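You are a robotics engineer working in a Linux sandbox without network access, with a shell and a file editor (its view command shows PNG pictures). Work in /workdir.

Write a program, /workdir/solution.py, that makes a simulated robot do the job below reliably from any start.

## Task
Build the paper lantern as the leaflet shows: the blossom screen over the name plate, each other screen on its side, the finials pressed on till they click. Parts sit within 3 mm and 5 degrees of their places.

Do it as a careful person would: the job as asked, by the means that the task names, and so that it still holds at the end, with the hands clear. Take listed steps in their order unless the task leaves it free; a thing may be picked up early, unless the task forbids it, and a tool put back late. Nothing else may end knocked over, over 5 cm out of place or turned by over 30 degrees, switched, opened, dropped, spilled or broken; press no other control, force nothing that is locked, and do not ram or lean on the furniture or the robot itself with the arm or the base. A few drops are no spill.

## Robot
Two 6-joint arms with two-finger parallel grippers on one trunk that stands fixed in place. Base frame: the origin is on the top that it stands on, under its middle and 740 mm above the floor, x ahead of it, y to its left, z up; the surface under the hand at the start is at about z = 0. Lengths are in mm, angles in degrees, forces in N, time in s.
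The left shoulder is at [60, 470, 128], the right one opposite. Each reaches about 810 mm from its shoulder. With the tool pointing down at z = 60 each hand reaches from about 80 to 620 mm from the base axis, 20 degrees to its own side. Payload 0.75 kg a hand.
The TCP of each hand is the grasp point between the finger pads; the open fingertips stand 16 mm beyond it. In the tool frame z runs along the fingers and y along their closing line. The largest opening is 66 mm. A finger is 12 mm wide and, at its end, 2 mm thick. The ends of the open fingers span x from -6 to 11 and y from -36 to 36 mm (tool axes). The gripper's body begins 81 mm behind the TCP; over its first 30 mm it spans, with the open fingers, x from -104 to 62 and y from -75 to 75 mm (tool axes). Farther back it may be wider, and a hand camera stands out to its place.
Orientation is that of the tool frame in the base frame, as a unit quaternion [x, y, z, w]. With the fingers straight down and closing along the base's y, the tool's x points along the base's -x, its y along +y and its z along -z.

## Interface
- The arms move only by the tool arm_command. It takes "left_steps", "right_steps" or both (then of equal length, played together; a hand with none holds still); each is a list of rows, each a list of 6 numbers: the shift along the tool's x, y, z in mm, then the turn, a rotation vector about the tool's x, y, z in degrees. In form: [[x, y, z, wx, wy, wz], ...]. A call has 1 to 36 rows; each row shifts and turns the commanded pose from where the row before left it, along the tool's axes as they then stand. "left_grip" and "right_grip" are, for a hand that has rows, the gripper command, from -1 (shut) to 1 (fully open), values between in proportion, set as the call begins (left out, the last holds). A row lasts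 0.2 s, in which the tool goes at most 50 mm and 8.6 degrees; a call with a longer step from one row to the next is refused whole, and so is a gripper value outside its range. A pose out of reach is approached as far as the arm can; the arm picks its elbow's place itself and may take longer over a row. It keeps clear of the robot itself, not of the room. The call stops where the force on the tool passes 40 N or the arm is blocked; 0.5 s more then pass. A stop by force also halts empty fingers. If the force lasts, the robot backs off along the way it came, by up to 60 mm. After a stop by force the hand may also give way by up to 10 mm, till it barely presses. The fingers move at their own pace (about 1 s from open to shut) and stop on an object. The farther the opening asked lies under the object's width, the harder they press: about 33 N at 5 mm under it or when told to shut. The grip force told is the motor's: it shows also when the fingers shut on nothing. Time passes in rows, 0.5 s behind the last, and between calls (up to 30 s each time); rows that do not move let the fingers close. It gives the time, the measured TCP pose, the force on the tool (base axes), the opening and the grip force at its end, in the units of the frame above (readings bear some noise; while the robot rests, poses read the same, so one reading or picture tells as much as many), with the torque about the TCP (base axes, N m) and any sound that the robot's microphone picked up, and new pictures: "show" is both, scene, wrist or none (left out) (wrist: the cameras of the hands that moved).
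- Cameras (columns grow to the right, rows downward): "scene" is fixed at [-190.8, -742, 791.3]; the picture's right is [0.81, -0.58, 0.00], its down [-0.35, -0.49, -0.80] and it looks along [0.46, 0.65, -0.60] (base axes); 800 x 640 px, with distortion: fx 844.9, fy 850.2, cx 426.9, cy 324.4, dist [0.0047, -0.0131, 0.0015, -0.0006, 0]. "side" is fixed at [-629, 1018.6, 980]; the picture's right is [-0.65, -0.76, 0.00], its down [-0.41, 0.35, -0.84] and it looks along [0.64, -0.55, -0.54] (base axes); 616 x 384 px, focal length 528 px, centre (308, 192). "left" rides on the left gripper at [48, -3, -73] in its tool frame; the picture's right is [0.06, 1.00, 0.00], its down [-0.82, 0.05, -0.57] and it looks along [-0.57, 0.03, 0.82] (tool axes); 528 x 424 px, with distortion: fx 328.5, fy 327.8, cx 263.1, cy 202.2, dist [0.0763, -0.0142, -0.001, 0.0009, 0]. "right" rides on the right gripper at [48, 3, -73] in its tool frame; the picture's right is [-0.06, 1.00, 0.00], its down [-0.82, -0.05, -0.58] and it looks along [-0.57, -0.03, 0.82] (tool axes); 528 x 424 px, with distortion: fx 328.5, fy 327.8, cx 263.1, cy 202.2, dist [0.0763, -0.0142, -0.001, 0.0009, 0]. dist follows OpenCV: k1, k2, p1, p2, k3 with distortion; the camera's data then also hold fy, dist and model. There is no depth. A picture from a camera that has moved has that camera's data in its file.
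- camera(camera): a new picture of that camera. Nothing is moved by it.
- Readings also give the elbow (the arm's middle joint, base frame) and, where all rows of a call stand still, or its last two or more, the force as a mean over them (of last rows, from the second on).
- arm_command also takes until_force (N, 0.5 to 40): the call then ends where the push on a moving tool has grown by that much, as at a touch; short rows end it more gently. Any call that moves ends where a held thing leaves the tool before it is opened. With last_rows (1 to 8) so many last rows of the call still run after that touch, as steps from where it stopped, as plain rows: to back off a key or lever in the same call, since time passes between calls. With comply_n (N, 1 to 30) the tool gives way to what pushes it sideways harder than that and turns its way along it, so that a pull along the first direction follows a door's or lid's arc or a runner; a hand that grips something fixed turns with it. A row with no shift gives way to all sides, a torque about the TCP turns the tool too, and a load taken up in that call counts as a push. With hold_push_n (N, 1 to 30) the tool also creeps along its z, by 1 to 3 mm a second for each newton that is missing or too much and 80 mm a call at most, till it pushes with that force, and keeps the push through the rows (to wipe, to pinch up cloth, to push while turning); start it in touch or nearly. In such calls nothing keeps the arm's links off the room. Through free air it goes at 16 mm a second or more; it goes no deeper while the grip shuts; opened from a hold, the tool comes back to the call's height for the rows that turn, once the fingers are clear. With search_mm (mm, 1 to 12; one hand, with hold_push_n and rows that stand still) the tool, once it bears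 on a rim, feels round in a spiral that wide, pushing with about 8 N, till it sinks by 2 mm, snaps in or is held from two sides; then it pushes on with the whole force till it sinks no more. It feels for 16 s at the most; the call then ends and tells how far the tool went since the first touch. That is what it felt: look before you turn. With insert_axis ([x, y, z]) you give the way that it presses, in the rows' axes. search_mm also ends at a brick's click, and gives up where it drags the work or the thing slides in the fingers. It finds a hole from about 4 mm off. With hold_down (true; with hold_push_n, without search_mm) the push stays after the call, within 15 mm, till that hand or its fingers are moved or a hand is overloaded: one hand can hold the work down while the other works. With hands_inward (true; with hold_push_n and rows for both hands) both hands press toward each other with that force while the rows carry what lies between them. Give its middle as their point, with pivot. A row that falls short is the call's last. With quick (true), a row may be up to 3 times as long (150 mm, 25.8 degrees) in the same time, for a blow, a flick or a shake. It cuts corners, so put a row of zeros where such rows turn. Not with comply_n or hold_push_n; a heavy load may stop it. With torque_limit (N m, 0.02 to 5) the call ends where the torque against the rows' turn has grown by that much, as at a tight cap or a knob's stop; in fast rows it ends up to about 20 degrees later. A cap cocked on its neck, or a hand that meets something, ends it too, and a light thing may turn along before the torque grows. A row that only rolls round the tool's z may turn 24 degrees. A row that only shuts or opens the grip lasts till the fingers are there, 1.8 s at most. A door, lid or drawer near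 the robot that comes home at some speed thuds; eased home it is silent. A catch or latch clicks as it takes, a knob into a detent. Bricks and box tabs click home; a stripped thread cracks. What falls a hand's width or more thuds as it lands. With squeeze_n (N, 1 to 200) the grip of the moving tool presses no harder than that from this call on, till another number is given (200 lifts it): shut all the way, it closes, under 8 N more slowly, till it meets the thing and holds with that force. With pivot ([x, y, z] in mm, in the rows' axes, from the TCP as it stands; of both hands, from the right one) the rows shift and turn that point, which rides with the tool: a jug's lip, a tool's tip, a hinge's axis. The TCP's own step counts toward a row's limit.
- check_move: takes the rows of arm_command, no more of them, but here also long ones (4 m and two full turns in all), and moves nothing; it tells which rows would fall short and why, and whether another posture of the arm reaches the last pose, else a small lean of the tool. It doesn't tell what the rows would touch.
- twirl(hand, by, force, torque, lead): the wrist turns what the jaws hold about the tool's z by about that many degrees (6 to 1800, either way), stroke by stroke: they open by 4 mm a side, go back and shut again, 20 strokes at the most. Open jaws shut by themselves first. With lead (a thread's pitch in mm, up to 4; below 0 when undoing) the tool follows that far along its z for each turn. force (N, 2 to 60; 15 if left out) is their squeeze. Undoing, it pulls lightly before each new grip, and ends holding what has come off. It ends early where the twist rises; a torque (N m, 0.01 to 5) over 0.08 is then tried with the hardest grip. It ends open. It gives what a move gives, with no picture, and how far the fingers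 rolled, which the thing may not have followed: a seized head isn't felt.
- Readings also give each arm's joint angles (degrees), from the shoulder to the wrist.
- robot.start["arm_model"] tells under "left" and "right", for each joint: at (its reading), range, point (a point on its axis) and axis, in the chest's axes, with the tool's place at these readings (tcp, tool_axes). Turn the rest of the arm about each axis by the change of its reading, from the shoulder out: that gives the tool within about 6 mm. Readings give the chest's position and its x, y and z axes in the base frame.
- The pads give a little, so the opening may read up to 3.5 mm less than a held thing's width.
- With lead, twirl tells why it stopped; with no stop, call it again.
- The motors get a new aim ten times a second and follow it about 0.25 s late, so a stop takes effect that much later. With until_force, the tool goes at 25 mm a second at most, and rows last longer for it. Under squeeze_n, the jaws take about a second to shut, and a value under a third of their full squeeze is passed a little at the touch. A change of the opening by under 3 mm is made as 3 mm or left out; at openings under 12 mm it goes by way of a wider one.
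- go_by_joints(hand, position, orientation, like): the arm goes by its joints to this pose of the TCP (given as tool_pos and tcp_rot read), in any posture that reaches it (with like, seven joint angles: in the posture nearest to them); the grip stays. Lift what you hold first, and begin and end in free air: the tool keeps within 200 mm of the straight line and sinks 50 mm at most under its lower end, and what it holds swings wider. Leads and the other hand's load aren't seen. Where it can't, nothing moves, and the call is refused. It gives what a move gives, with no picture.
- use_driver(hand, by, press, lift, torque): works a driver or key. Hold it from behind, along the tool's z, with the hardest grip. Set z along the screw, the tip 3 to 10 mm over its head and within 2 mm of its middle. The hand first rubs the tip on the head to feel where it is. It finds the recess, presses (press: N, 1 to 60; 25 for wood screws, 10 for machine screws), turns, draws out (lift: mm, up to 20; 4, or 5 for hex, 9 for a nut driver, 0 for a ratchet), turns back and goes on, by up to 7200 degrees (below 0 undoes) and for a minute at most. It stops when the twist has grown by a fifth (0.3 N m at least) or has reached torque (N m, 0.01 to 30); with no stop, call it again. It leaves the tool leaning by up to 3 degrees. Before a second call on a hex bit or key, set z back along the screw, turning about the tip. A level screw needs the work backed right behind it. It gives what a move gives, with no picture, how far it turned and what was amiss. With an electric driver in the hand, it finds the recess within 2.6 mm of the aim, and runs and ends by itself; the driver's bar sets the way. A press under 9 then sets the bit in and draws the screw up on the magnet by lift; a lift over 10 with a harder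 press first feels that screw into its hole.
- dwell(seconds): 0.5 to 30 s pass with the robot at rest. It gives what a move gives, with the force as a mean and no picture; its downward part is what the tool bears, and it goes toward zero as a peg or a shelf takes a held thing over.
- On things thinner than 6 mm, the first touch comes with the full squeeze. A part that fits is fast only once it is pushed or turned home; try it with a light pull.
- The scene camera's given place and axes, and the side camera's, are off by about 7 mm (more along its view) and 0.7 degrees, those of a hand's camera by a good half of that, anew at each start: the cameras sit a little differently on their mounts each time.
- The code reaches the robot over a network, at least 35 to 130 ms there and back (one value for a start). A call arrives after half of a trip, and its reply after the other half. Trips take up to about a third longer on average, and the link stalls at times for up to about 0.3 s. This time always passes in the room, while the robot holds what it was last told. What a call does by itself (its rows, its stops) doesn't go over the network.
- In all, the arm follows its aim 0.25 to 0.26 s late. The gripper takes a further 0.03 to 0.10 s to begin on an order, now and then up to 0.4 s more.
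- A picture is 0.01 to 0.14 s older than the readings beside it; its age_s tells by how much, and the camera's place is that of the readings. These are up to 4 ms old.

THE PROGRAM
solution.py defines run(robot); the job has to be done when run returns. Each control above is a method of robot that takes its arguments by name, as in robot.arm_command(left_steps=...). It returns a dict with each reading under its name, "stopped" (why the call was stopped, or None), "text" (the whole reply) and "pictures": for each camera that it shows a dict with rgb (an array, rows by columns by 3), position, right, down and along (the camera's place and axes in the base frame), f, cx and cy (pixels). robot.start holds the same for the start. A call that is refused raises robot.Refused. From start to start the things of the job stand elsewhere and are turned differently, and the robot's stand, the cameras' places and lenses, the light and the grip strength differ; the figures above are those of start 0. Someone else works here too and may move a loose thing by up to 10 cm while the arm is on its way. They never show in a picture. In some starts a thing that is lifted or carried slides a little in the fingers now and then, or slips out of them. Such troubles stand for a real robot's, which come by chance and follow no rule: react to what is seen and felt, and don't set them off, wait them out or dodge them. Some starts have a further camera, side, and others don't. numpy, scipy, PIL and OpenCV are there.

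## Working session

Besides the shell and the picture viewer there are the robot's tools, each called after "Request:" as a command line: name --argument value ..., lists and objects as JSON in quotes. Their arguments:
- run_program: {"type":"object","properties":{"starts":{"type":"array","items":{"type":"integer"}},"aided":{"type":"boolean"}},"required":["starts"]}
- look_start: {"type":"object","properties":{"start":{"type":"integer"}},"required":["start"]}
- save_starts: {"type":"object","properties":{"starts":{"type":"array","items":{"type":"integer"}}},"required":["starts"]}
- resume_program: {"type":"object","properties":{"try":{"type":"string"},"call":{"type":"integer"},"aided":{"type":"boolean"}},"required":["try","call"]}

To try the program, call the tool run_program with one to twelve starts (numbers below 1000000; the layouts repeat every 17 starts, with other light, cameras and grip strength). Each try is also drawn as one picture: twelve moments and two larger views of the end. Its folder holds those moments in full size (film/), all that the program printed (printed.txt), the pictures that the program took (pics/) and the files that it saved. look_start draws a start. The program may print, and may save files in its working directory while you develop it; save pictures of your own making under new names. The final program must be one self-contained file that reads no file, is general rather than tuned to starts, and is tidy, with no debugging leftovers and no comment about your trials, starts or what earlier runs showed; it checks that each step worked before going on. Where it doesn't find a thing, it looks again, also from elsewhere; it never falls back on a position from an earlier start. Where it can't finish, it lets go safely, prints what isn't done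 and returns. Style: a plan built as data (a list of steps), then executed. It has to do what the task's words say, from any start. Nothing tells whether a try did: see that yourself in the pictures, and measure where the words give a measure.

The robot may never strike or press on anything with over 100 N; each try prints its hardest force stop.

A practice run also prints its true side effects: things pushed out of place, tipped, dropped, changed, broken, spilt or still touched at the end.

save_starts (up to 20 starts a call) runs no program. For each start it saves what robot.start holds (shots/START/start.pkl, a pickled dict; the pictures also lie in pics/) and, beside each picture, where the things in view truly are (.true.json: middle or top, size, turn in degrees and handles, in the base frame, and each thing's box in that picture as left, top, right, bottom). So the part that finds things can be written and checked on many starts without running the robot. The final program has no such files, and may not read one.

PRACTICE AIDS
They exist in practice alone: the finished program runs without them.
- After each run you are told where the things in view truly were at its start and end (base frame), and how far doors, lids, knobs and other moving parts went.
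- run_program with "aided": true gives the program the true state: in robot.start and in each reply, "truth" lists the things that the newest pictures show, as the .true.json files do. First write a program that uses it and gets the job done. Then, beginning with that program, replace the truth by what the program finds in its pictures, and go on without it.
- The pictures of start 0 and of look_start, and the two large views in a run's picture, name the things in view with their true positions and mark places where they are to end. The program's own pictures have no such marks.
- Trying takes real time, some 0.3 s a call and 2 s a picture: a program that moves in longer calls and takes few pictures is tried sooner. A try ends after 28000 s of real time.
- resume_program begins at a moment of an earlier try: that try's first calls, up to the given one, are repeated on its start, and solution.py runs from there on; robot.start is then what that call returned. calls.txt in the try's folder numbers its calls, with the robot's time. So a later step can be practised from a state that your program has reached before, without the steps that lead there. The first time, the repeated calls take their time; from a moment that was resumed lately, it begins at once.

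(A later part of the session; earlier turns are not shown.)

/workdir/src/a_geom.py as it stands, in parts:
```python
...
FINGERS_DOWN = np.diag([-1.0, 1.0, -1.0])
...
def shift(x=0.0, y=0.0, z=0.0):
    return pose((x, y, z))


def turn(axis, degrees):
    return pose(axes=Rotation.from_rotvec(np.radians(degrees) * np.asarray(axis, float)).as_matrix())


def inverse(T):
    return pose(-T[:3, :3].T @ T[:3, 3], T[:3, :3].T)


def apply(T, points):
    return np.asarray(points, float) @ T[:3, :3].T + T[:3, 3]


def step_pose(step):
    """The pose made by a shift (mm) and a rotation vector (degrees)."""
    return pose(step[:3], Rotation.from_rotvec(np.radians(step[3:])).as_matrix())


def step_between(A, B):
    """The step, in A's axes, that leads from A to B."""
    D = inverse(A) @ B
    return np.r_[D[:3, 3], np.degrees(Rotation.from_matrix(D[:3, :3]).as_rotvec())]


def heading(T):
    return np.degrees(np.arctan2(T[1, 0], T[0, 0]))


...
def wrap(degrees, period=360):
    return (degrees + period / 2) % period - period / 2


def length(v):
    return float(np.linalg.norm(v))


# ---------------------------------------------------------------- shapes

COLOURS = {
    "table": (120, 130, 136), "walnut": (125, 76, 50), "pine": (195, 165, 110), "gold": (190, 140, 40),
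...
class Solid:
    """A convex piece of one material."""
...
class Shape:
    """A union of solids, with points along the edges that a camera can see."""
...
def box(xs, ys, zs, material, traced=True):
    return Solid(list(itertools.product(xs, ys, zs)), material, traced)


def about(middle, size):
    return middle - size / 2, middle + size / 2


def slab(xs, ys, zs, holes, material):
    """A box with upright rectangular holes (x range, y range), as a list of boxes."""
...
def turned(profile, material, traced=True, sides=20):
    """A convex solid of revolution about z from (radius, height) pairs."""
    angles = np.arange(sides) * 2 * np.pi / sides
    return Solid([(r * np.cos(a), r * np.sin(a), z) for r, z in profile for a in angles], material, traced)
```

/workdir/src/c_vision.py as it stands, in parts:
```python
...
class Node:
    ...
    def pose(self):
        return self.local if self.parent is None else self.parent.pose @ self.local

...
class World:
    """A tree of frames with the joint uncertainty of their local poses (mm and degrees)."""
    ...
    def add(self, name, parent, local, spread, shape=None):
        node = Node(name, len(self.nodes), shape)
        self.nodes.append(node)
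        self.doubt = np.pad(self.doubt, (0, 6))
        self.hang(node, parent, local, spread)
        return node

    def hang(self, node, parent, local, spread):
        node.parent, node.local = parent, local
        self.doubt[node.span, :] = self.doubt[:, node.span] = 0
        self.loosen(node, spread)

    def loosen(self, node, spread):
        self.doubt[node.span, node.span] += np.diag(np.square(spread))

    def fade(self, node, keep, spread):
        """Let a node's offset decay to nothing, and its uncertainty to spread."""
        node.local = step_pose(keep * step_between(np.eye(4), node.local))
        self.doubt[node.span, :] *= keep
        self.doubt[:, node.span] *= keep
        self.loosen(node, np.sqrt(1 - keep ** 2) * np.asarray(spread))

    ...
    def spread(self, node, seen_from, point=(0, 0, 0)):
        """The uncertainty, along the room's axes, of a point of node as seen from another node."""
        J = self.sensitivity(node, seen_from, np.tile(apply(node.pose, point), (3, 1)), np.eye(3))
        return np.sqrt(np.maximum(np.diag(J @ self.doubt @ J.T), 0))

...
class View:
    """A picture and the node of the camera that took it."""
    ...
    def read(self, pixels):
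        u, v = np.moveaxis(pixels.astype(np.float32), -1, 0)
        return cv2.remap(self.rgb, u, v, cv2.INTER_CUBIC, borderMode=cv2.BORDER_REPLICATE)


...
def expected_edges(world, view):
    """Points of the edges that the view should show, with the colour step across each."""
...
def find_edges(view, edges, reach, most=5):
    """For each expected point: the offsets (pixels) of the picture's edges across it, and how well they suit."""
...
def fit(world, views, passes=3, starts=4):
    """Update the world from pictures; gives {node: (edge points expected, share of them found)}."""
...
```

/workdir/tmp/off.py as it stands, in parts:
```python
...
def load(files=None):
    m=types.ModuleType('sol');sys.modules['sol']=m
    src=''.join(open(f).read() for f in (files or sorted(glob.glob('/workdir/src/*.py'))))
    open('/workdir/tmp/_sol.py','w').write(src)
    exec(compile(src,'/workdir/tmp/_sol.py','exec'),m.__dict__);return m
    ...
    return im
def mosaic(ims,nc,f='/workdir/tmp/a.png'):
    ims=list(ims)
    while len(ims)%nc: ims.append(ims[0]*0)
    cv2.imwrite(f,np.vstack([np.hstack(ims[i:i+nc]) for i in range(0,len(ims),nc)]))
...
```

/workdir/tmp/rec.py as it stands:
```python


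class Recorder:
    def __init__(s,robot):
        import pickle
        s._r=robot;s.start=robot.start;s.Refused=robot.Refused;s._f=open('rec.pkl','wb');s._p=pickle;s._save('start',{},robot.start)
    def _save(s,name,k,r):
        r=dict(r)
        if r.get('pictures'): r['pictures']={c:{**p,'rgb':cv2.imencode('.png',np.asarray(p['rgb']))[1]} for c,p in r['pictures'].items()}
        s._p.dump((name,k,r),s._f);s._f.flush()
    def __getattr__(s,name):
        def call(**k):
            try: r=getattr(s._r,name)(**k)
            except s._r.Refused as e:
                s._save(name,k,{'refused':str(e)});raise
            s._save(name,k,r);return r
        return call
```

View /workdir/start0/pics/000_scene.png

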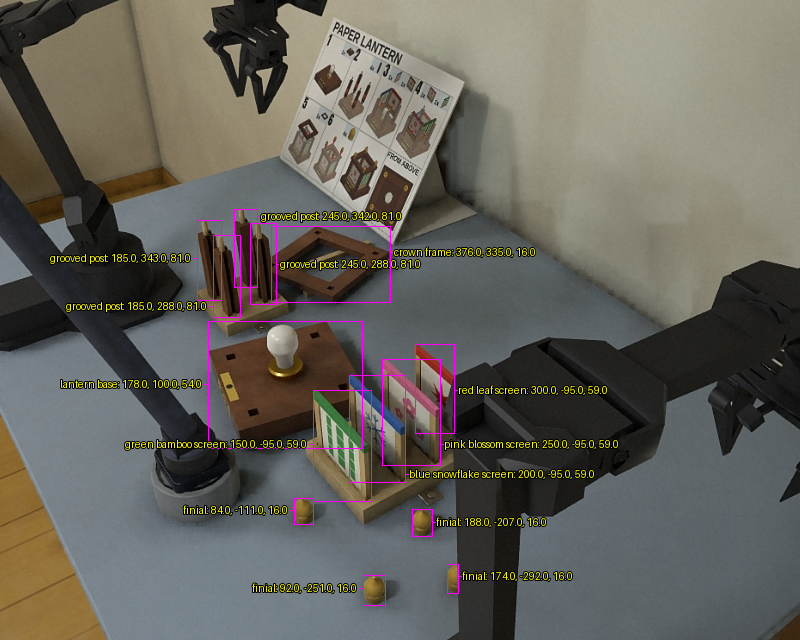

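```bash
cd /workdir; cat > src/b_parts.py <<'EOF'


# ---------------------------------------------------------------- the kit; each part's origin is under its middle

CORNERS = [(62, 62), (-62, 62), (-62, -62), (62, -62)]
BASE_TOP, TENON, POST_BODY, POST_TOP = 33.3, 16.0, 126.0, 149.0
SCREEN_WIDTH, SCREEN_HEIGHT, SCREEN_FRAME = 113.0, 107.6, 11.8
CROWN_TOP, CROWN_BAR, FINIAL_TOP = 12.0, 64.6, 32.0
RACK_HOLES = [(30, 27.5), (-30, 27.5), (-30, -27.5), (30, -27.5)]
RACK_SLOTS = (-75, -25, 25, 75)


def ball(radius, height, latitudes):
    return [(radius * np.cos(a), height + radius * np.sin(a)) for a in np.radians(latitudes)]


def square_holes(middles, size):
    return [(about(x, size), about(y, size)) for x, y in middles]


def screen_shape(colour):
    outer, thick, top = SCREEN_WIDTH / 2, about(0, 6), SCREEN_HEIGHT
    inner, under = outer - SCREEN_FRAME, top - SCREEN_FRAME
    return Shape([
        box((-outer, outer), thick, (under, top), colour),
        box((-outer, -inner), thick, (0, under), "pine"),
        box((inner, outer), thick, (0, under), "pine"),
        box((-inner, inner), thick, (0, SCREEN_FRAME), "pine"),
        box((-inner, inner), about(0, 1), (SCREEN_FRAME, under), "white", traced=False),
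    ])


def finger_shape(side):
    """A finger's wedge, from the inner face of its pad; only the crisp edges near its tip are traced."""
    tip = itertools.product((-2.6, 7.4), (0, 1.7 * side), [16])
    root = itertools.product((-22.7, 18.7), (5.7 * side, 26.7 * side), [-40])
    shape = Shape([Solid([*tip, *root], "black")])
    normals = shape.edges[:, 6:12].reshape(-1, 2, 3)
    rounded = ((normals @ X).max(1) > 0.8) & ((normals @ Y * -side).max(1) > 0.8)
    shape.edges = shape.edges[(shape.edges[:, 2] > -25) & ~rounded]
    return shape


GROOVE = (5, 10), about(0, 6.8)
SCREENS = ("blue", "red", "pink", "green")
SHAPES = {
    "base": Shape([
        *slab((-88, 88), (-88, 88), (0, BASE_TOP), square_holes(CORNERS, 12.5), "walnut"),
        box((-30, 30), (-85.4, -73.2), (BASE_TOP - 1, BASE_TOP + 0.3), "plate"),
        turned([(23.8, BASE_TOP), (23.8, BASE_TOP + 10.9)], "gold"),
        turned([(10, BASE_TOP), (10, BASE_TOP + 30), (18, BASE_TOP + 45)], "white", traced=False),
        turned(ball(19, 89, range(-40, 90, 25)), "white", traced=False),
    ]),
    "post": Shape([
        *slab((-10, 10), (-10, 10), (TENON, POST_BODY), [GROOVE, GROOVE[::-1]], "walnut"),
        box((-6, 6), (-6, 6), (0, TENON), "pine", traced=False),
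        turned([(4, POST_BODY), (4, POST_TOP - 3), (2, POST_TOP)], "pine"),
    ]),
    "post rack": Shape([box((-52, 52), (-55, 55), (0, 21.5), "pine")]),
    "screen rack": Shape(slab((-90, 90), (-68, 68), (0, 25),
                              [(about(x, 8.3), about(0, 116.3)) for x in RACK_SLOTS], "pine")),
    "crown": Shape(slab((-79, 79), (-79, 79), (0, CROWN_TOP),
                        square_holes(CORNERS, 9.8) + square_holes([(0, 0)], 100.4), "walnut")),
    "finial": Shape([
        turned([(11, 0), (11, 9), (9, 11)], "gold"),
        turned(ball(11.4, 15.7, (-40, -18, 5, 28, 50)) + [(0.5, FINIAL_TOP)], "gold"),
    ]),
    **{colour: screen_shape(colour) for colour in SCREENS},
}
EOF
python3 - <<'EOF'
import re
s=open('/workdir/src/c_vision.py').read()
s=s.replace('''    def fade(self, node, keep, spread):
        """Let a node's offset decay to nothing, and its uncertainty to spread."""
        node.local = step_pose(keep * step_between(np.eye(4), node.local))
''','''    def fade(self, node, rest, keep, spread):
        """Let a node's pose decay towards rest, and its uncertainty towards spread."""
        node.local = rest @ step_pose(keep * step_between(rest, node.local))
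''')
if not s.startswith('\n'): s='\n\n'+s
open('/workdir/src/c_vision.py','w').write(s)
s=open('/workdir/src/a_geom.py').read()
s=s.replace('''def turn(axis, degrees):
    return pose(axes=Rotation.from_rotvec(np.radians(degrees) * np.asarray(axis, float)).as_matrix())
''','''def turn(axis, degrees):
    return pose(axes=cv2.Rodrigues(np.radians(degrees) * np.asarray(axis, float))[0])


def square_up(place, x, y, z):
    """A pose from axes that are only nearly at right angles."""
    return pose(place, Rotation.from_matrix(np.transpose([x, y, z])).as_matrix())
''').replace('''    return pose(step[:3], Rotation.from_rotvec(np.radians(step[3:])).as_matrix())''','''    return pose(step[:3], cv2.Rodrigues(np.radians(np.asarray(step[3:], float)))[0])''')
s=s.replace('''    return float(np.linalg.norm(v))
''','''    return float(np.linalg.norm(v))


def unit(v):
    return np.asarray(v, float) / length(v)
''')
open('/workdir/src/a_geom.py','w').write(s)
EOF
cat > src/d_arm.py <<'EOF'


# ---------------------------------------------------------------- an arm

JOINT_ERROR = (1.0, 1.2, 1.2, 1.2, 1.5, 3.5)        # how far a joint may truly be from its reading
JOINT_PLAY = np.array([0.17, 0.7, 0.37, 0.3, 0.4, 0.3])     # how far friction holds it short of its aim
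HAND_SLACK = (0.6, 0.6, 0.6, 0.15, 0.15, 0.15)
MOUNT_ERROR = (3.0, 3.0, 3.5, 0.45, 0.45, 0.45)
FIXED = np.zeros(6)
OPEN = 66.0
MOST_ROWS = 36


class Trouble(Exception):
    """A step did not go as meant."""


class Arm:
    """One arm, its true pose kept in the world's tree, and its ways of moving."""

    def __init__(self, robot, world, side):
        self.robot, self.world, self.side = robot, world, side
        start = robot.start
        model = start["arm_model"][side]
        self.used = [k for k, axis in enumerate(model["axis"]) if any(axis)]
        self.limits = np.array(model["range"], float)[self.used].T + [[3], [-3]]
        self.limits[0, 2] = 28
        chest = square_up(start["chest position"], *start["chest axes"])
        self.shoulder = apply(chest, model["point"][1])
        self.links, self.joints, before = [], [], np.eye(4)
        for k, error in zip(self.used, JOINT_ERROR):
            z = unit(model["axis"][k])
            x = unit(np.cross(z, np.eye(3)[np.abs(z).argmin()]))
            frame = chest @ square_up(model["point"][k], x, np.cross(z, x), z)
            self.links.append(inverse(before) @ frame @ turn(Z, -model["at"][k]))
            parent = self.joints[-1] if self.joints else None
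            self.joints.append(world.add("joint", parent, self.links[-1], (0, 0, 0, 0, 0, error)))
            before = frame
        self.links.append(inverse(before) @ chest @ square_up(model["tcp"], *model["tool_axes"]))
        self.hand = world.add("hand", self.joints[-1], self.links[-1], HAND_SLACK)
        self.fingers = [world.add("finger", self.hand, np.eye(4), FIXED, finger_shape(s)) for s in (1, -1)]
        self.angles = np.zeros(6)
        self.note(start)
        self.aim = self.angles
        picture = start["pictures"][side]
        lens = square_up(picture["position"], picture["right"], picture["down"], picture["along"])
        self.camera = world.add("camera", self.hand, inverse(self.reading) @ lens, MOUNT_ERROR)
        self.load = None

    # ---- kinematics

    def frames(self, angles, true=True):
        """The joints' frames and the tool's: where they truly are, or where they are read to be."""
        T, frames = np.eye(4), []
        for link, joint, angle, now in zip(self.links, self.joints, angles, self.angles):
            T = T @ (joint.local @ turn(Z, angle - now) if true else link @ turn(Z, angle))
            frames.append(T)
        return frames + [T @ (self.hand.local if true else self.links[-1])]

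    def tool(self, angles, true=True):
        return self.frames(angles, true)[-1]

    def solve(self, target, seed=None, true=True):
        """The joint angles that bring the tool to target, or None."""
        angles = np.array(self.angles if seed is None else seed, float)
        low, high = self.limits if true else (-np.inf, np.inf)
        for _ in range(25):
            *joints, T = self.frames(angles, true)
            miss = step_between(T, target)
            if length(miss) < 0.01:
                return angles if not true or low[5] < angles[5] < high[5] else None
            axes, points = np.array([F[:3, 2] for F in joints]), np.array([F[:3, 3] for F in joints])
            J = np.hstack([np.radians(np.cross(axes, T[:3, 3] - points)) @ T[:3, :3], axes @ T[:3, :3]]).T
            change = np.linalg.lstsq(J, miss, rcond=1e-4)[0]
            roll = wrap(angles[5] + change[5])
            angles = np.clip(angles + change / max(1, np.abs(change[:5]).max() / 25), low, high)
            angles[5] = roll
        return None

    def outward(self, place):
        return unit((place - self.shoulder) * [1, 1, 0])

    def within_reach(self, target, seed=None):
        """Joint angles for target, with the tool leant outward as little as its reach asks for."""
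        axis = np.cross(self.outward(target[:3, 3]), Z)
        for degrees in range(0, 61, 3):
            angles = self.solve(pose(target[:3, 3], turn(axis, degrees)[:3, :3] @ target[:3, :3]), seed)
            if angles is not None:
                return angles
        raise Trouble(f"the {self.side} arm cannot reach {np.round(target[:3, 3])}")

    # ---- readings

    def note(self, reply):
        def value(name):
            return reply[f"{self.side}_{name}"]

        self.reading = pose(value("tool_pos"), Rotation.from_quat(value("tcp_rot")).as_matrix())
        rough = np.array(value("joint angles"))[self.used]
        angles = self.solve(self.reading, rough, true=False)
        if angles is None or np.abs(angles - rough).max() > 1:
            angles = rough
        change, self.angles = angles - self.angles, angles
        for joint, degrees in zip(self.joints, change):
            joint.local = joint.local @ turn(Z, degrees)
        if np.abs(change).max() > 0.02:
            self.world.fade(self.hand, self.links[-1], 0.85 * np.exp(-length(change) / 30), HAND_SLACK)
        self.gap, self.force = value("finger_gap"), np.array(value("ft_force"))
        for finger, side in zip(self.fingers, (1, -1)):
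            finger.local = shift(y=side * self.gap / 2)
        self.text = reply["text"]

    def view(self):
        return View(self.robot.camera(camera=self.side)["pictures"][self.side], self.camera)

    # ---- moves

    def play(self, aims, gap=None, **options):
        """Send one row for each set of joint aims; gives why the arm stopped, or None."""
        if gap is not None:
            options[f"{self.side}_grip"] = float(np.clip(2 * gap / OPEN - 1, -1, 1))
        for first in range(0, len(aims), MOST_ROWS):
            chunk = aims[first:first + MOST_ROWS]
            poses = [self.tool(angles, true=False) for angles in (self.aim, *chunk)]
            options[f"{self.side}_steps"] = [step_between(A, B).tolist() for A, B in zip(poses, poses[1:])]
            reply = self.robot.arm_command(**options)
            self.note(reply)
            self.aim = chunk[-1]
            if reply["stopped"]:
                self.aim = self.angles
                return reply["stopped"]
        return None

    def rows_to(self, start, end, pace):
        """Joint aims from start to end, no more than pace mm a row."""
        for count in itertools.count(1):
            aims = np.linspace(start, end, count + 1)
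            poses = [self.tool(angles, true=False) for angles in aims]
            steps = np.array([step_between(A, B) for A, B in zip(poses, poses[1:])])
            if np.linalg.norm(steps[:, :3], axis=1).max() <= pace and np.linalg.norm(steps[:, 3:], axis=1).max() <= 8:
                return list(aims[1:])

    def line(self, start, target, spacing=20):
        """Joint angles along the straight way from the pose at start to target."""
        T = self.tool(start)
        step = step_between(T, target)
        count = int(max(length(step[:3]) / spacing, length(step[3:]) / 6)) + 1
        way = [start]
        for k in range(1, count + 1):
            way.append(self.within_reach(T @ step_pose(step * k / count), way[-1]))
        return way[1:]

    def follow(self, way, pace=40, **options):
        aims = [self.aim]
        for angles in way:
            aims += self.rows_to(aims[-1], angles, pace)
        return self.play(aims[1:] + aims[-1:], **options)

    def travel(self, target, height, gap=None):
        """Go up to height, across, and down to target."""
        def raised(T):
            return shift(z=max(0, height - T[2, 3])) @ T

        up = self.line(self.angles, raised(self.hand.pose))
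        end = self.within_reach(target)
        down = self.line(end, raised(self.tool(end)))[::-1]
        if self.follow(up + down + [end], gap=gap):
            raise Trouble(f"the {self.side} arm was stopped on its way")

    def set_gap(self, gap, **options):
        self.play([self.aim] * 6, gap, **options)
EOF
cat > tmp/mk.sh <<'EOF'
#!/bin/bash
# usage: mk.sh extra.py ...
cd /workdir; cat src/*.py tmp/rec.py "$@" > solution.py; python3 -m py_compile solution.py
EOF
chmod +x tmp/mk.sh
cat > tmp/aid.py <<'EOF'


np.set_printoptions(precision=2,suppress=True,linewidth=200)
def flat_pose(x,y,z,a): return shift(x,y,z)@turn(Z,a)
class Dev:
    def __init__(s,robot):
        s.robot=robot;s.world=w=World()
        s.left=Arm(robot,w,'left');s.right=Arm(robot,w,'right')
        for a in(s.left,s.right):
            fit(w,[View(robot.start['pictures'][a.side],a.camera)],3,8)
            print(a.side,'mount',a.camera.local[:3,3])
    def truth(s,T):
        w=s.world;f=[2,2,0,0,0,1.5]
        g=lambda k:[t for t in T if k in t['name']]
        P=lambda t:flat_pose(*t['centre'][:2],t['foot_top_z'][0],t['yaw'])
        s.base=w.add('base',None,P(g('base')[0]),f,SHAPES['base'])
        c=np.mean([t['centre'] for t in g('post')],0);s.prack=w.add('post rack',None,shift(*c[:2]),f,SHAPES['post rack'])
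        s.posts=[w.add('post',s.prack,inverse(s.prack.pose)@P(t),[.5,.5,0,.2,.2,.5],SHAPES['post']) for t in g('post')]
        c=np.mean([t['centre'] for t in g('screen')],0);s.srack=w.add('screen rack',None,shift(*c[:2]),f,SHAPES['screen rack'])
        s.screens={k:w.add(k,s.srack,inverse(s.srack.pose)@P(g(k+' ')[0]),[.5,.5,0,.5,0,.3],SHAPES[k]) for k in SCREENS}
        s.crown=w.add('crown',None,P(g('crown')[0]),f,SHAPES['crown'])
        s.finials=[w.add('finial',None,P(t),[2,2,0,0,0,0],SHAPES['finial']) for t in g('finial')]
    def look(s,*arms,tag=''):
        views=[a.view() for a in arms]
        q=fit(s.world,views)
        print('look',tag,[a.side for a in arms],' '.join(f'{n.name}:{a}/{b:.2f}' for n,(a,b) in q.items()))
        s.n=getattr(s,'n',0)+1
        for a,v in zip(arms,views): cv2.imwrite(f'o{s.n:03d}_{a.side}.jpg',overlay(s.world,v))
        return q
def overlay(world,view,sc=2):
    e=expected_edges(world,view)
    o,s=find_edges(view,e,np.full(len(e.owner),4.))
    ok=((np.abs(o)<1.2)&(s>.15)).any(1)
    im=cv2.resize((255*(np.clip(view.rgb,0,255)/255)**.75).astype('u1')[...,::-1].copy(),None,fx=sc,fy=sc,interpolation=cv2.INTER_CUBIC)
    for p,k in zip(e.pixel,ok):
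        cv2.circle(im,tuple(np.round(((p+.5)*sc-.5)*16).astype(int)),16,(0,255,0) if k else (255,0,255),-1,cv2.LINE_AA,4)
    return im
def hand_pose(place,yaw,tilt=0):
    return pose(place)@turn(Z,yaw)@pose(axes=FINGERS_DOWN)@turn(Y,-tilt)
def eye_pose(arm,point,dist,tilt,yaw=None,off=15):
    point=np.array(point,float)
    if yaw is None:
        o=arm.outward(point);yaw=np.degrees(np.arctan2(o[1],o[0]))
    H=hand_pose((0,0,0),yaw,tilt)
    d=H[:3,:3]@turn(Y,-off)[:3,2]
    H[:3,3]=point-dist*d-H[:3,:3]@arm.camera.local[:3,3]
    return H
def offs(arm): return np.array([heading(inverse(l@turn(Z,a))@j.local) for l,a,j in zip(arm.links,arm.angles,arm.joints)])
EOF
cat > tmp/e1.py <<'EOF'
import pickle
def run(robot):
    robot=Recorder(robot);d=Dev(robot);L,R,w=d.left,d.right,d.world
    d.truth(robot.start['truth'])
    print(hand_pose((0,0,0),0,30))
    R.travel(eye_pose(R,d.srack.place,330,15),250);d.look(R)
    R.travel(eye_pose(R,d.base.place,330,35),250);d.look(R)
    L.travel(eye_pose(L,d.crown.place,330,0),280);d.look(L)
    L.travel(eye_pose(L,d.base.place,330,10),280);d.look(L,R)
    print(offs(L),offs(R))
    p=d.posts[3]
    G=lambda:hand_pose(apply(p.pose,(0,0,108))+[2.4*0,0,0],heading(p.pose)+180-90*0)
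    print('yaw',heading(p.pose))
    L.travel(shift(z=70)@G(),250,gap=36);d.look(L)
    L.follow(L.line(L.angles,shift(z=35)@G()),10);d.look(L)
    print('err',step_between(G(),L.hand.pose))
    bias=L.aim-L.angles
    L.follow([q+bias for q in L.line(L.angles,G())],8);d.look(L)
    print('err',step_between(G(),L.hand.pose),L.force)
    L.set_gap(0);print(L.text)
    w.hang(p,L.hand,inverse(L.hand.pose)@p.pose,[1,1,1,1,1,1.5]);d.look(L);print('in hand',p.local)
    L.follow(L.line(L.angles,shift(z=30)@L.hand.pose),8);print(L.text);d.look(L);print('in hand',p.local)
    L.travel(hand_pose(d.base.place+[60,-40,240],-60),290);d.look(L,R);print('in hand',p.local)
    R.travel(eye_pose(R,apply(p.pose,(0,0,8)),130,72),200);w.loosen(p,[.5]*6);d.look(L,R);print('in hand',p.local)
    R.travel(eye_pose(R,apply(p.pose,(0,0,108)),150,72),200);d.look(L,R);print('in hand',p.local)
    R.travel(eye_pose(R,d.base.place+[0,0,33],270,40),200)
    S=lambda:d.base.pose@shift(62,62,BASE_TOP-TENON)
    yaw=heading(d.base.pose)+180
    tgt=lambda z:shift(z=z)@S()@turn(Z,180)@inverse(p.local)
    L.travel(tgt(40),250);d.look(L,R)
    for z in (28,22,20):
        bias=L.aim-L.angles
        L.follow([q+bias for q in L.line(L.angles,tgt(z))],3);d.look(L,R)
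        print('post in base',step_between(S()@turn(Z,180),p.pose),L.force,w.spread(p,d.base))
    for z in (16,12,8,4,0,-4):
        bias=L.aim-L.angles if z==16 else bias
        L.follow([q+bias for q in L.line(L.aim-bias,tgt(z))],3);w.loosen(p,[.3]*6);w.loosen(d.base,[.3,.3,0,0,0,.2]);d.look(L,R)
        print(z,'post in base',step_between(S()@turn(Z,180),p.pose),L.force,L.aim-L.angles)
    print(L.text)
    L.set_gap(36);w.hang(p,d.base,inverse(d.base.pose)@p.pose,[1,1,1,1,1,1])
    L.follow(L.line(L.angles,shift(z=70)@L.hand.pose),10);d.look(L,R)
    print('post in base',step_between(S()@turn(Z,180),p.pose))
    print(offs(L),offs(R))
EOF
tmp/mk.sh tmp/aid.py tmp/e1.py; python3 - <<'EOF'
import sys;sys.path.insert(0,'/workdir/tmp')
from off import *
m=load(['solution.py'])
class R: start=pickle.load(open('shots/1/start.pkl','rb'))
d=m.Dev(R);import json
d.truth(json.load(open(glob.glob('shots/1/pics/*scene.true.json')[0]))['things'])
L=d.left
print(L.angles,L.hand.pose)
print(m.hand_pose((0,0,0),0,30))
for a,T in [(d.right,m.eye_pose(d.right,d.srack.place,330,15)),(d.right,m.eye_pose(d.right,d.base.place,330,35)),(L,m.eye_pose(L,d.crown.place,330,0)),(L,m.eye_pose(L,d.base.place,330,10)),(d.right,m.eye_pose(d.right,(294,87,140),130,72))]:
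    t=time.time();print(T[:3,3],a.solve(T),time.time()-t)
for p in d.posts: print(p.place,m.heading(p.pose))
EOF
```

```text
left mount [ 49.71  -2.41 -71.6 ]
right mount [ 46.49   4.08 -73.58]
[13.42  1.16 85.06 -0.14 94.69 13.27] [[ -1.     0.    -0.01 412.3 ]
 [  0.     1.     0.01 386.2 ]
 [  0.01   0.01  -1.   246.8 ]
 [  0.     0.     0.     1.  ]]
[[-0.87  0.    0.5   0.  ]
 [ 0.    1.    0.    0.  ]
 [-0.5   0.   -0.87  0.  ]
 [ 0.    0.    0.    1.  ]]
[ 188.04 -189.14  226.75] [ 65.36 -19.21 111.36   0.24  72.89  -1.01] 0.002086639404296875
[189.64 -39.76 178.51] [ 73.07  -2.15 109.18   0.65  38.01  -1.14] 0.0015549659729003906
[347.94 332.76 257.15] [25.46 -7.53 93.    0.   94.58 -0.47] 0.0008656978607177734
[200.85 197.73 237.2 ] [ 62.61 -16.54 106.27   0.09  80.32  -0.56] 0.0013566017150878906
[280.15  43.49 168.28] [ 66.6   13.17 112.86  -1.96 -17.99   1.61] 0.0021848678588867188
[185. 342.   6.] -90.0
[245. 342.   6.] 0.0
[185. 287.   6.] -90.0
[245. 287.   6.] 180.0
```

```bash
cd /workdir; sed -i 's/(0,0,8)),130,72),200)/(0,0,8)),140,52,off=30),200)/; s/(0,0,108)),150,72),200)/(0,0,108)),190,52,off=30),200)/' tmp/e1.py; tmp/mk.sh tmp/aid.py tmp/e1.py
```

```text
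(no output)
```

Request:
run_program --starts '[1]' --aided true

```text
start 1: the program ran to its end; ended at 67 s after 63 calls; force stops 0; side effects: none; picture: runs/007_start1/film.png
truly, at the start (base frame, mm): lantern base middle [234.0, 127.0, 54.0], turned -90.0 degrees; grooved post middle [185.0, 342.0, 81.0], turned -90.0 degrees; grooved post middle [245.0, 342.0, 81.0], turned 0.0 degrees; grooved post middle [185.0, 287.0, 81.0], turned -90.0 degrees; grooved post middle [245.0, 287.0, 81.0], turned 180.0 degrees; pink blossom screen middle [250.0, -95.0, 59.0], turned -90.0 degrees; green bamboo screen middle [150.0, -95.0, 59.0], turned -90.0 degrees; red leaf screen middle [300.0, -95.0, 59.0], turned -90.0 degrees; blue snowflake screen middle [200.0, -95.0, 59.0], turned -90.0 degrees; crown frame middle [379.0, 315.0, 16.0], turned -93.0 degrees; finial middle [152.0, -219.0, 16.0], turned 174.0 degrees; finial middle [187.0, -282.0, 16.0], turned 174.0 degrees; finial middle [318.0, -196.0, 16.0], turned -179.0 degrees; finial middle [298.0, -292.0, 16.0], turned -167.0 degrees; lantern leaflet middle [606.0, 540.0, 133.0], turned -89.0 degrees
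truly, at the end (base frame, mm): lantern base middle [234.0, 127.0, 54.0], turned -90.0 degrees; grooved post middle [185.0, 342.0, 81.0], turned -90.0 degrees; grooved post middle [245.0, 342.0, 81.0], turned 0.0 degrees; grooved post middle [185.0, 287.0, 81.0], turned -90.0 degrees; grooved post middle [296.0, 65.0, 93.0], turned 90.0 degrees; pink blossom screen middle [250.0, -95.0, 59.0], turned -90.0 degrees; green bamboo screen middle [150.0, -95.0, 59.0], turned -90.0 degrees; red leaf screen middle [300.0, -95.0, 59.0], turned -90.0 degrees; blue snowflake screen middle [200.0, -95.0, 59.0], turned -90.0 degrees; crown frame middle [379.0, 315.0, 16.0], turned -93.0 degrees; finial middle [152.0, -219.0, 16.0], turned 174.0 degrees; finial middle [187.0, -282.0, 16.0], turned 174.0 degrees; finial middle [318.0, -196.0, 16.0], turned -179.0 degrees; finial middle [298.0, -292.0, 16.0], turned -167.0 degrees
nk:10/0.70 green:34/0.09 crown:121/0.25 finial:6/1.00 finial:8/1.00
8 post in base [-0.28 -0.44 15.36 -0.19  0.21 -0.33] [ 1.2 -1.   6.1] [-0.13 -0.39  0.57  0.71 -0.61 -0.26]
look  ['left', 'right'] finger:40/1.00 finger:85/0.87 finger:58/0.72 finger:63/0.59 base:293/0.57 post rack:33/0.15 post:31/0.90 post:37/0.70 post:59/0.73 post:346/0.76 screen rack:48/0.83 blue:12/0.00 red:15/1.00 pink:7/0.71 green:26/0.04 crown:118/0.12 finial:6/0.83 finial:8/1.00
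4 post in base [ 0.33 -0.07 10.25 -0.27  0.12 -0.33] [ 1.3 -1.5  0.7] [-0.25 -0.4   0.42  0.86 -0.44 -0.4 ]
look  ['left', 'right'] finger:40/1.00 finger:79/0.90 finger:58/0.74 finger:60/0.58 base:279/0.57 post rack:33/0.12 post:32/0.94 post:37/0.70 post:59/0.75 post:340/0.75 screen rack:49/0.88 blue:12/0.00 red:17/1.00 pink:9/0.44 green:22/0.05 crown:116/0.08 finial:7/0.86 finial:8/1.00
0 post in base [ 0.44 -0.19  6.39 -0.24  0.25 -0.18] [ 0.4 -1.1  2.7] [-0.17 -0.35  0.34  0.83 -0.51 -0.32]
look  ['left', 'right'] finger:40/1.00 finger:79/0.92 finger:58/0.76 finger:54/0.67 base:277/0.55 post rack:33/0.12 post:28/0.93 post:37/0.68 post:62/0.76 post:342/0.75 screen rack:45/0.78 blue:11/0.00 red:20/0.85 pink:8/0.25 green:18/0.06 crown:112/0.04 finial:8/1.00 finial:9/1.00
-4 post in base [ 0.63 -0.1   3.23 -0.23  0.3  -0.19] [-0.3  0.1  1.1] [-0.18 -0.18  0.28  0.74 -0.53 -0.45]
t: 61.6
left_tool_pos: [295.2, 65.0, 126.8]
left_tcp_rot: [0.678, 0.735, -0.004, 0.011]
left_ft_force: [-0.3, 0.1, 1.1]
left_torque: [0.26, 0.11, -0.01]
left_finger_gap: 19.3
left_grasp_force: 32.7
left_joint angles: [59.8, 22.4, 0.0, 78.4, 0.1, 77.9, -25.6]
left_elbow: [145.1, 324.1, 383.1]
right_tool_pos: [200.9, -10.8, 164.5]
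right_tcp_rot: [-0.558, 0.755, 0.209, 0.274]
right_ft_force: [-0.3, -0.8, 0.3]
right_torque: [0.01, 0.02, 0.04]
right_finger_gap: 66.1
right_grasp_force: 0.0
right_joint angles: [72.6, 2.3, 0.0, 108.9, 1.7, 28.6, -1.5]
right_elbow: [81.2, -401.8, 425.1]
left joints allow a turn about the tool's z of: [150.0, -200.0]
chest position: [0.1, -0.2, 128.0]
chest axes: [[1.0, 0.0, 0.0], [0.0, 1.0, 0.0], [0.0, 0.0, 1.0]]
look  ['left', 'right'] finger:66/1.00 finger:128/0.80 finger:58/0.76 finger:59/0.78 base:291/0.55 post rack:32/0.19 post:31/0.84 post:37/0.68 post:60/0.75 post:295/0.80 screen rack:104/0.91 red:63/0.92 pink:97/0.96 crown:121/0.06 finial:18/1.00 finial:14/0.71 finial:8/1.00
post in base [ 1.09 -0.22  2.93  0.17 -0.3  -0.32]
[-0.15 -0.14 -0.02  0.03  0.18 -5.54] [ 0.67  0.4  -0.15 -1.36 -0.41  0.92]
```

```bash
cd /workdir; grep -v '^\(left\|right\|chest\|t:\)' runs/007_start1/printed.txt | cut -c1-250 | head -50; ls runs/007_start1; cat > tmp/mo.py <<'EOF'
import sys,cv2,numpy as np,glob
# mo.py dir scale ncols names...
d=glob.glob('/workdir/runs/'+sys.argv[1]+'*')[0];sc=float(sys.argv[2]);nc=int(sys.argv[3]);ims=[]
for n in sys.argv[4:]:
    n,*crop=n.split(':')
    f=sorted(glob.glob(d+'/'+n+'*'))[0];im=cv2.imread(f)
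    if crop:
        x,y,w,h=map(int,crop[0].split(','));im=im[y:y+h,x:x+w]
    im=cv2.resize(im,None,fx=sc,fy=sc,interpolation=cv2.INTER_AREA if sc<1 else cv2.INTER_CUBIC);cv2.putText(im,f.split('/')[-1][:-4],(5,im.shape[0]-6),0,.5,(0,255,255),1);ims.append(im)
H=max(i.shape[0] for i in ims);W=max(i.shape[1] for i in ims)
ims=[np.pad(i,((0,H-i.shape[0]),(0,W-i.shape[1]),(0,0))) for i in ims]
while len(ims)%nc: ims.append(ims[0]*0)
cv2.imwrite('/workdir/tmp/a.png',np.vstack([np.hstack(ims[i:i+nc]) for i in range(0,len(ims),nc)]))
EOF
python3 tmp/mo.py 007 0.7 2 o011_right o012_right o016_left o016_right
```

```text
[[-0.87  0.    0.5   0.  ]
 [ 0.    1.    0.    0.  ]
 [-0.5   0.   -0.87  0.  ]
 [ 0.    0.    0.    1.  ]]
look  ['right'] finger:57/0.91 finger:59/1.00 base:125/0.85 post rack:14/0.93 post:31/0.87 post:11/0.64 post:33/0.85 post:30/0.80 screen rack:151/0.91 blue:166/0.73 red:150/0.92 pink:156/0.94 green:46/0.96 crown:126/0.82 finial:37/0.84
look  ['right'] finger:9/1.00 finger:18/0.94 finger:61/0.87 finger:61/0.87 base:248/0.89 post rack:45/0.93 post:13/0.62 post:11/0.73 post:40/0.88 post:74/0.76 red:26/0.96 pink:27/0.96 crown:141/0.87
look  ['left'] finger:62/0.84 finger:60/1.00 base:77/0.84 crown:288/0.83
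look  ['left', 'right'] finger:88/0.99 finger:109/0.87 finger:61/0.95 finger:91/0.79 base:532/0.61 post rack:45/0.84 post:13/0.46 post:11/0.45 post:40/0.62 post:73/0.71 screen rack:97/0.91 blue:39/0.74 red:111/0.75 pink:100/0.58 crown:196/0.80 finial
[ 0.01  0.08 -0.3   0.03  0.35 -5.32] [ 0.68  0.16  0.02 -1.42 -0.31  0.99]
yaw -179.74753350176135
look  ['left'] finger:62/0.95 finger:63/0.89 base:144/0.69 post rack:47/1.00 post:137/0.88 post:120/0.72 crown:233/0.89
look  ['left'] finger:61/0.95 finger:64/0.92 base:106/0.80 post rack:54/1.00 post:161/0.91 post:153/0.75 crown:199/0.92
err [ -0.1    0.3  -38.62   0.24  -0.9    0.09]
look  ['left'] finger:63/0.98 finger:62/0.97 base:91/0.82 post rack:73/0.99 post:121/0.98 post:215/0.86 crown:137/0.95
err [-0.82  0.33  1.07 -0.21 -0.02 -0.04] [-0.4 -0.3  2. ]
look  ['left'] finger:36/0.89 finger:43/0.93 base:111/0.82 post rack:74/0.99 post:136/0.96 post:255/0.86 crown:55/0.96
in hand [[  1.    -0.     0.     0.44]
 [ -0.    -1.     0.01  -0.88]
 [  0.    -0.01  -1.   105.96]
 [  0.     0.     0.     1.  ]]
look  ['left'] finger:33/0.82 finger:38/0.84 base:118/0.81 post rack:66/1.00 post:171/0.90 post:243/0.86 crown:61/0.98
in hand [[  1.    -0.     0.01   0.32]
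 [ -0.    -1.     0.01  -0.96]
 [  0.01  -0.01  -1.   105.95]
 [  0.     0.     0.     1.  ]]
look  ['left', 'right'] finger:60/0.68 finger:93/0.60 finger:61/0.90 finger:60/0.88 base:324/0.41 post rack:49/0.47 post:13/0.38 post:33/0.70 post:40/0.62 post:381/0.57 screen rack:121/0.93 blue:103/0.86 red:28/0.00 pink:43/0.28 green:6/0.83 crown:13
in hand [[  1.    -0.01   0.     0.35]
 [ -0.01  -1.     0.01  -0.79]
 [  0.    -0.01  -1.   106.13]
 [  0.     0.     0.     1.  ]]
look  ['left', 'right'] finger:59/0.69 finger:79/0.53 finger:107/0.54 finger:61/0.70 base:106/0.51 post rack:26/0.73 post:40/0.85 post:23/0.96 post:79/0.77 post:443/0.86 screen rack:96/0.53 blue:60/0.07 pink:15/0.67 green:6/0.17 crown:227/0.80
in hand [[  1.    -0.01  -0.     1.03]
 [ -0.01  -1.     0.    -0.3 ]
 [ -0.    -0.    -1.   108.2 ]
 [  0.     0.     0.     1.  ]]
look  ['left', 'right'] finger:64/0.94 finger:96/0.74 finger:60/0.95 finger:65/0.80 base:69/0.32 post rack:17/0.88 post:12/0.08 post:41/0.93 post:31/0.74 post:366/0.87 screen rack:131/0.40 blue:101/0.79 pink:15/0.80 green:6/0.67 crown:109/0.84
in hand [[  1.    -0.01  -0.     0.98]
 [ -0.01  -1.     0.    -0.25]
 [ -0.    -0.    -1.   108.32]
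 [  0.     0.     0.     1.  ]]
look  ['left', 'right'] finger:40/1.00 finger:86/0.81 finger:59/0.71 finger:57/0.61 base:305/0.94 post rack:33/0.94 post:51/0.96 post:37/0.86 post:56/0.95 post:326/0.86 screen rack:54/0.89 blue:9/0.00 red:48/1.00 pink:11/0.91 green:45/0.07 crown:123/
look  ['left', 'right'] finger:40/1.00 finger:94/0.83 finger:59/0.71 finger:61/0.64 base:313/0.93 post rack:33/0.91 post:50/0.96 post:37/0.84 post:55/0.91 post:332/0.85 screen rack:60/0.93 blue:4/0.00 red:21/1.00 pink:10/1.00 green:56/0.05 crown:122/
post in base [ 0.03  0.09 28.26 -0.03 -0.03  0.03] [ 2.1 -4.8  0. ] [0.13 0.16 0.22]
look  ['left', 'right'] finger:40/1.00 finger:87/0.86 finger:58/0.71 finger:60/0.63 base:309/0.82 post rack:33/0.94 post:42/0.95 post:37/0.89 post:55/0.89 post:328/0.79 screen rack:59/0.93 blue:7/0.00 red:22/1.00 pink:11/0.91 green:55/0.07 crown:122/
post in base [-0.88 -0.47 24.89 -0.13  0.22  0.04] [ 2.1 -3.7  1. ] [0.12 0.15 0.21]
look  ['left', 'right'] finger:40/1.00 finger:88/0.88 finger:58/0.74 finger:57/0.61 base:300/0.70 post rack:33/0.91 post:38/0.97 post:37/0.73 post:55/0.84 post:332/0.77 screen rack:56/0.95 blue:10/0.00 red:19/0.95 pink:11/0.73 green:43/0.02 crown:121
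post in base [-0.18 -0.09 20.23 -0.16  0.21  0.07] [ 2.1 -3.4  0.2] [0.12 0.14 0.21]
look  ['left', 'right'] finger:40/1.00 finger:90/0.88 finger:58/0.74 finger:58/0.59 base:290/0.69 post rack:33/0.70 post:35/0.97 post:37/0.73 post:55/0.76 post:355/0.71 screen rack:52/0.92 blue:8/0.00 red:17/1.00 pink:11/0.82 green:38/0.05 crown:121/
16 post in base [ 0.15 -0.56 18.25 -0.3   0.18 -0.47] [ 1.6 -3.2  0.8] [-0.2  -0.56 -0.1   0.84  0.24 -0.27]
look  ['left', 'right'] finger:40/1.00 finger:84/0.86 finger:58/0.72 finger:59/0.61 base:295/0.60 post rack:33/0.15 post:34/0.94 post:37/0.70 post:55/0.71 post:334/0.74 screen rack:55/0.95 blue:9/0.00 red:17/1.00 pink:11/0.73 green:39/0.03 crown:121/
calls.txt
film
film.png
o001_right.jpg
o002_right.jpg
o003_left.jpg
o004_left.jpg
o004_right.jpg
o005_left.jpg
o006_left.jpg
o007_left.jpg
o008_left.jpg
o009_left.jpg
o010_left.jpg
o010_right.jpg
o011_left.jpg
o011_right.jpg
o012_left.jpg
o012_right.jpg
o013_left.jpg
o013_right.jpg
o014_left.jpg
o014_right.jpg
o015_left.jpg
o015_right.jpg
o016_left.jpg
o016_right.jpg
o017_left.jpg
o017_right.jpg
o018_left.jpg
o018_right.jpg
o019_left.jpg
o019_right.jpg
o020_left.jpg
o020_right.jpg
o021_left.jpg
o021_right.jpg
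o022_left.jpg
o022_right.jpg
o023_left.jpg
o023_right.jpg
pics
printed.txt
rec.pkl
solution.py
```

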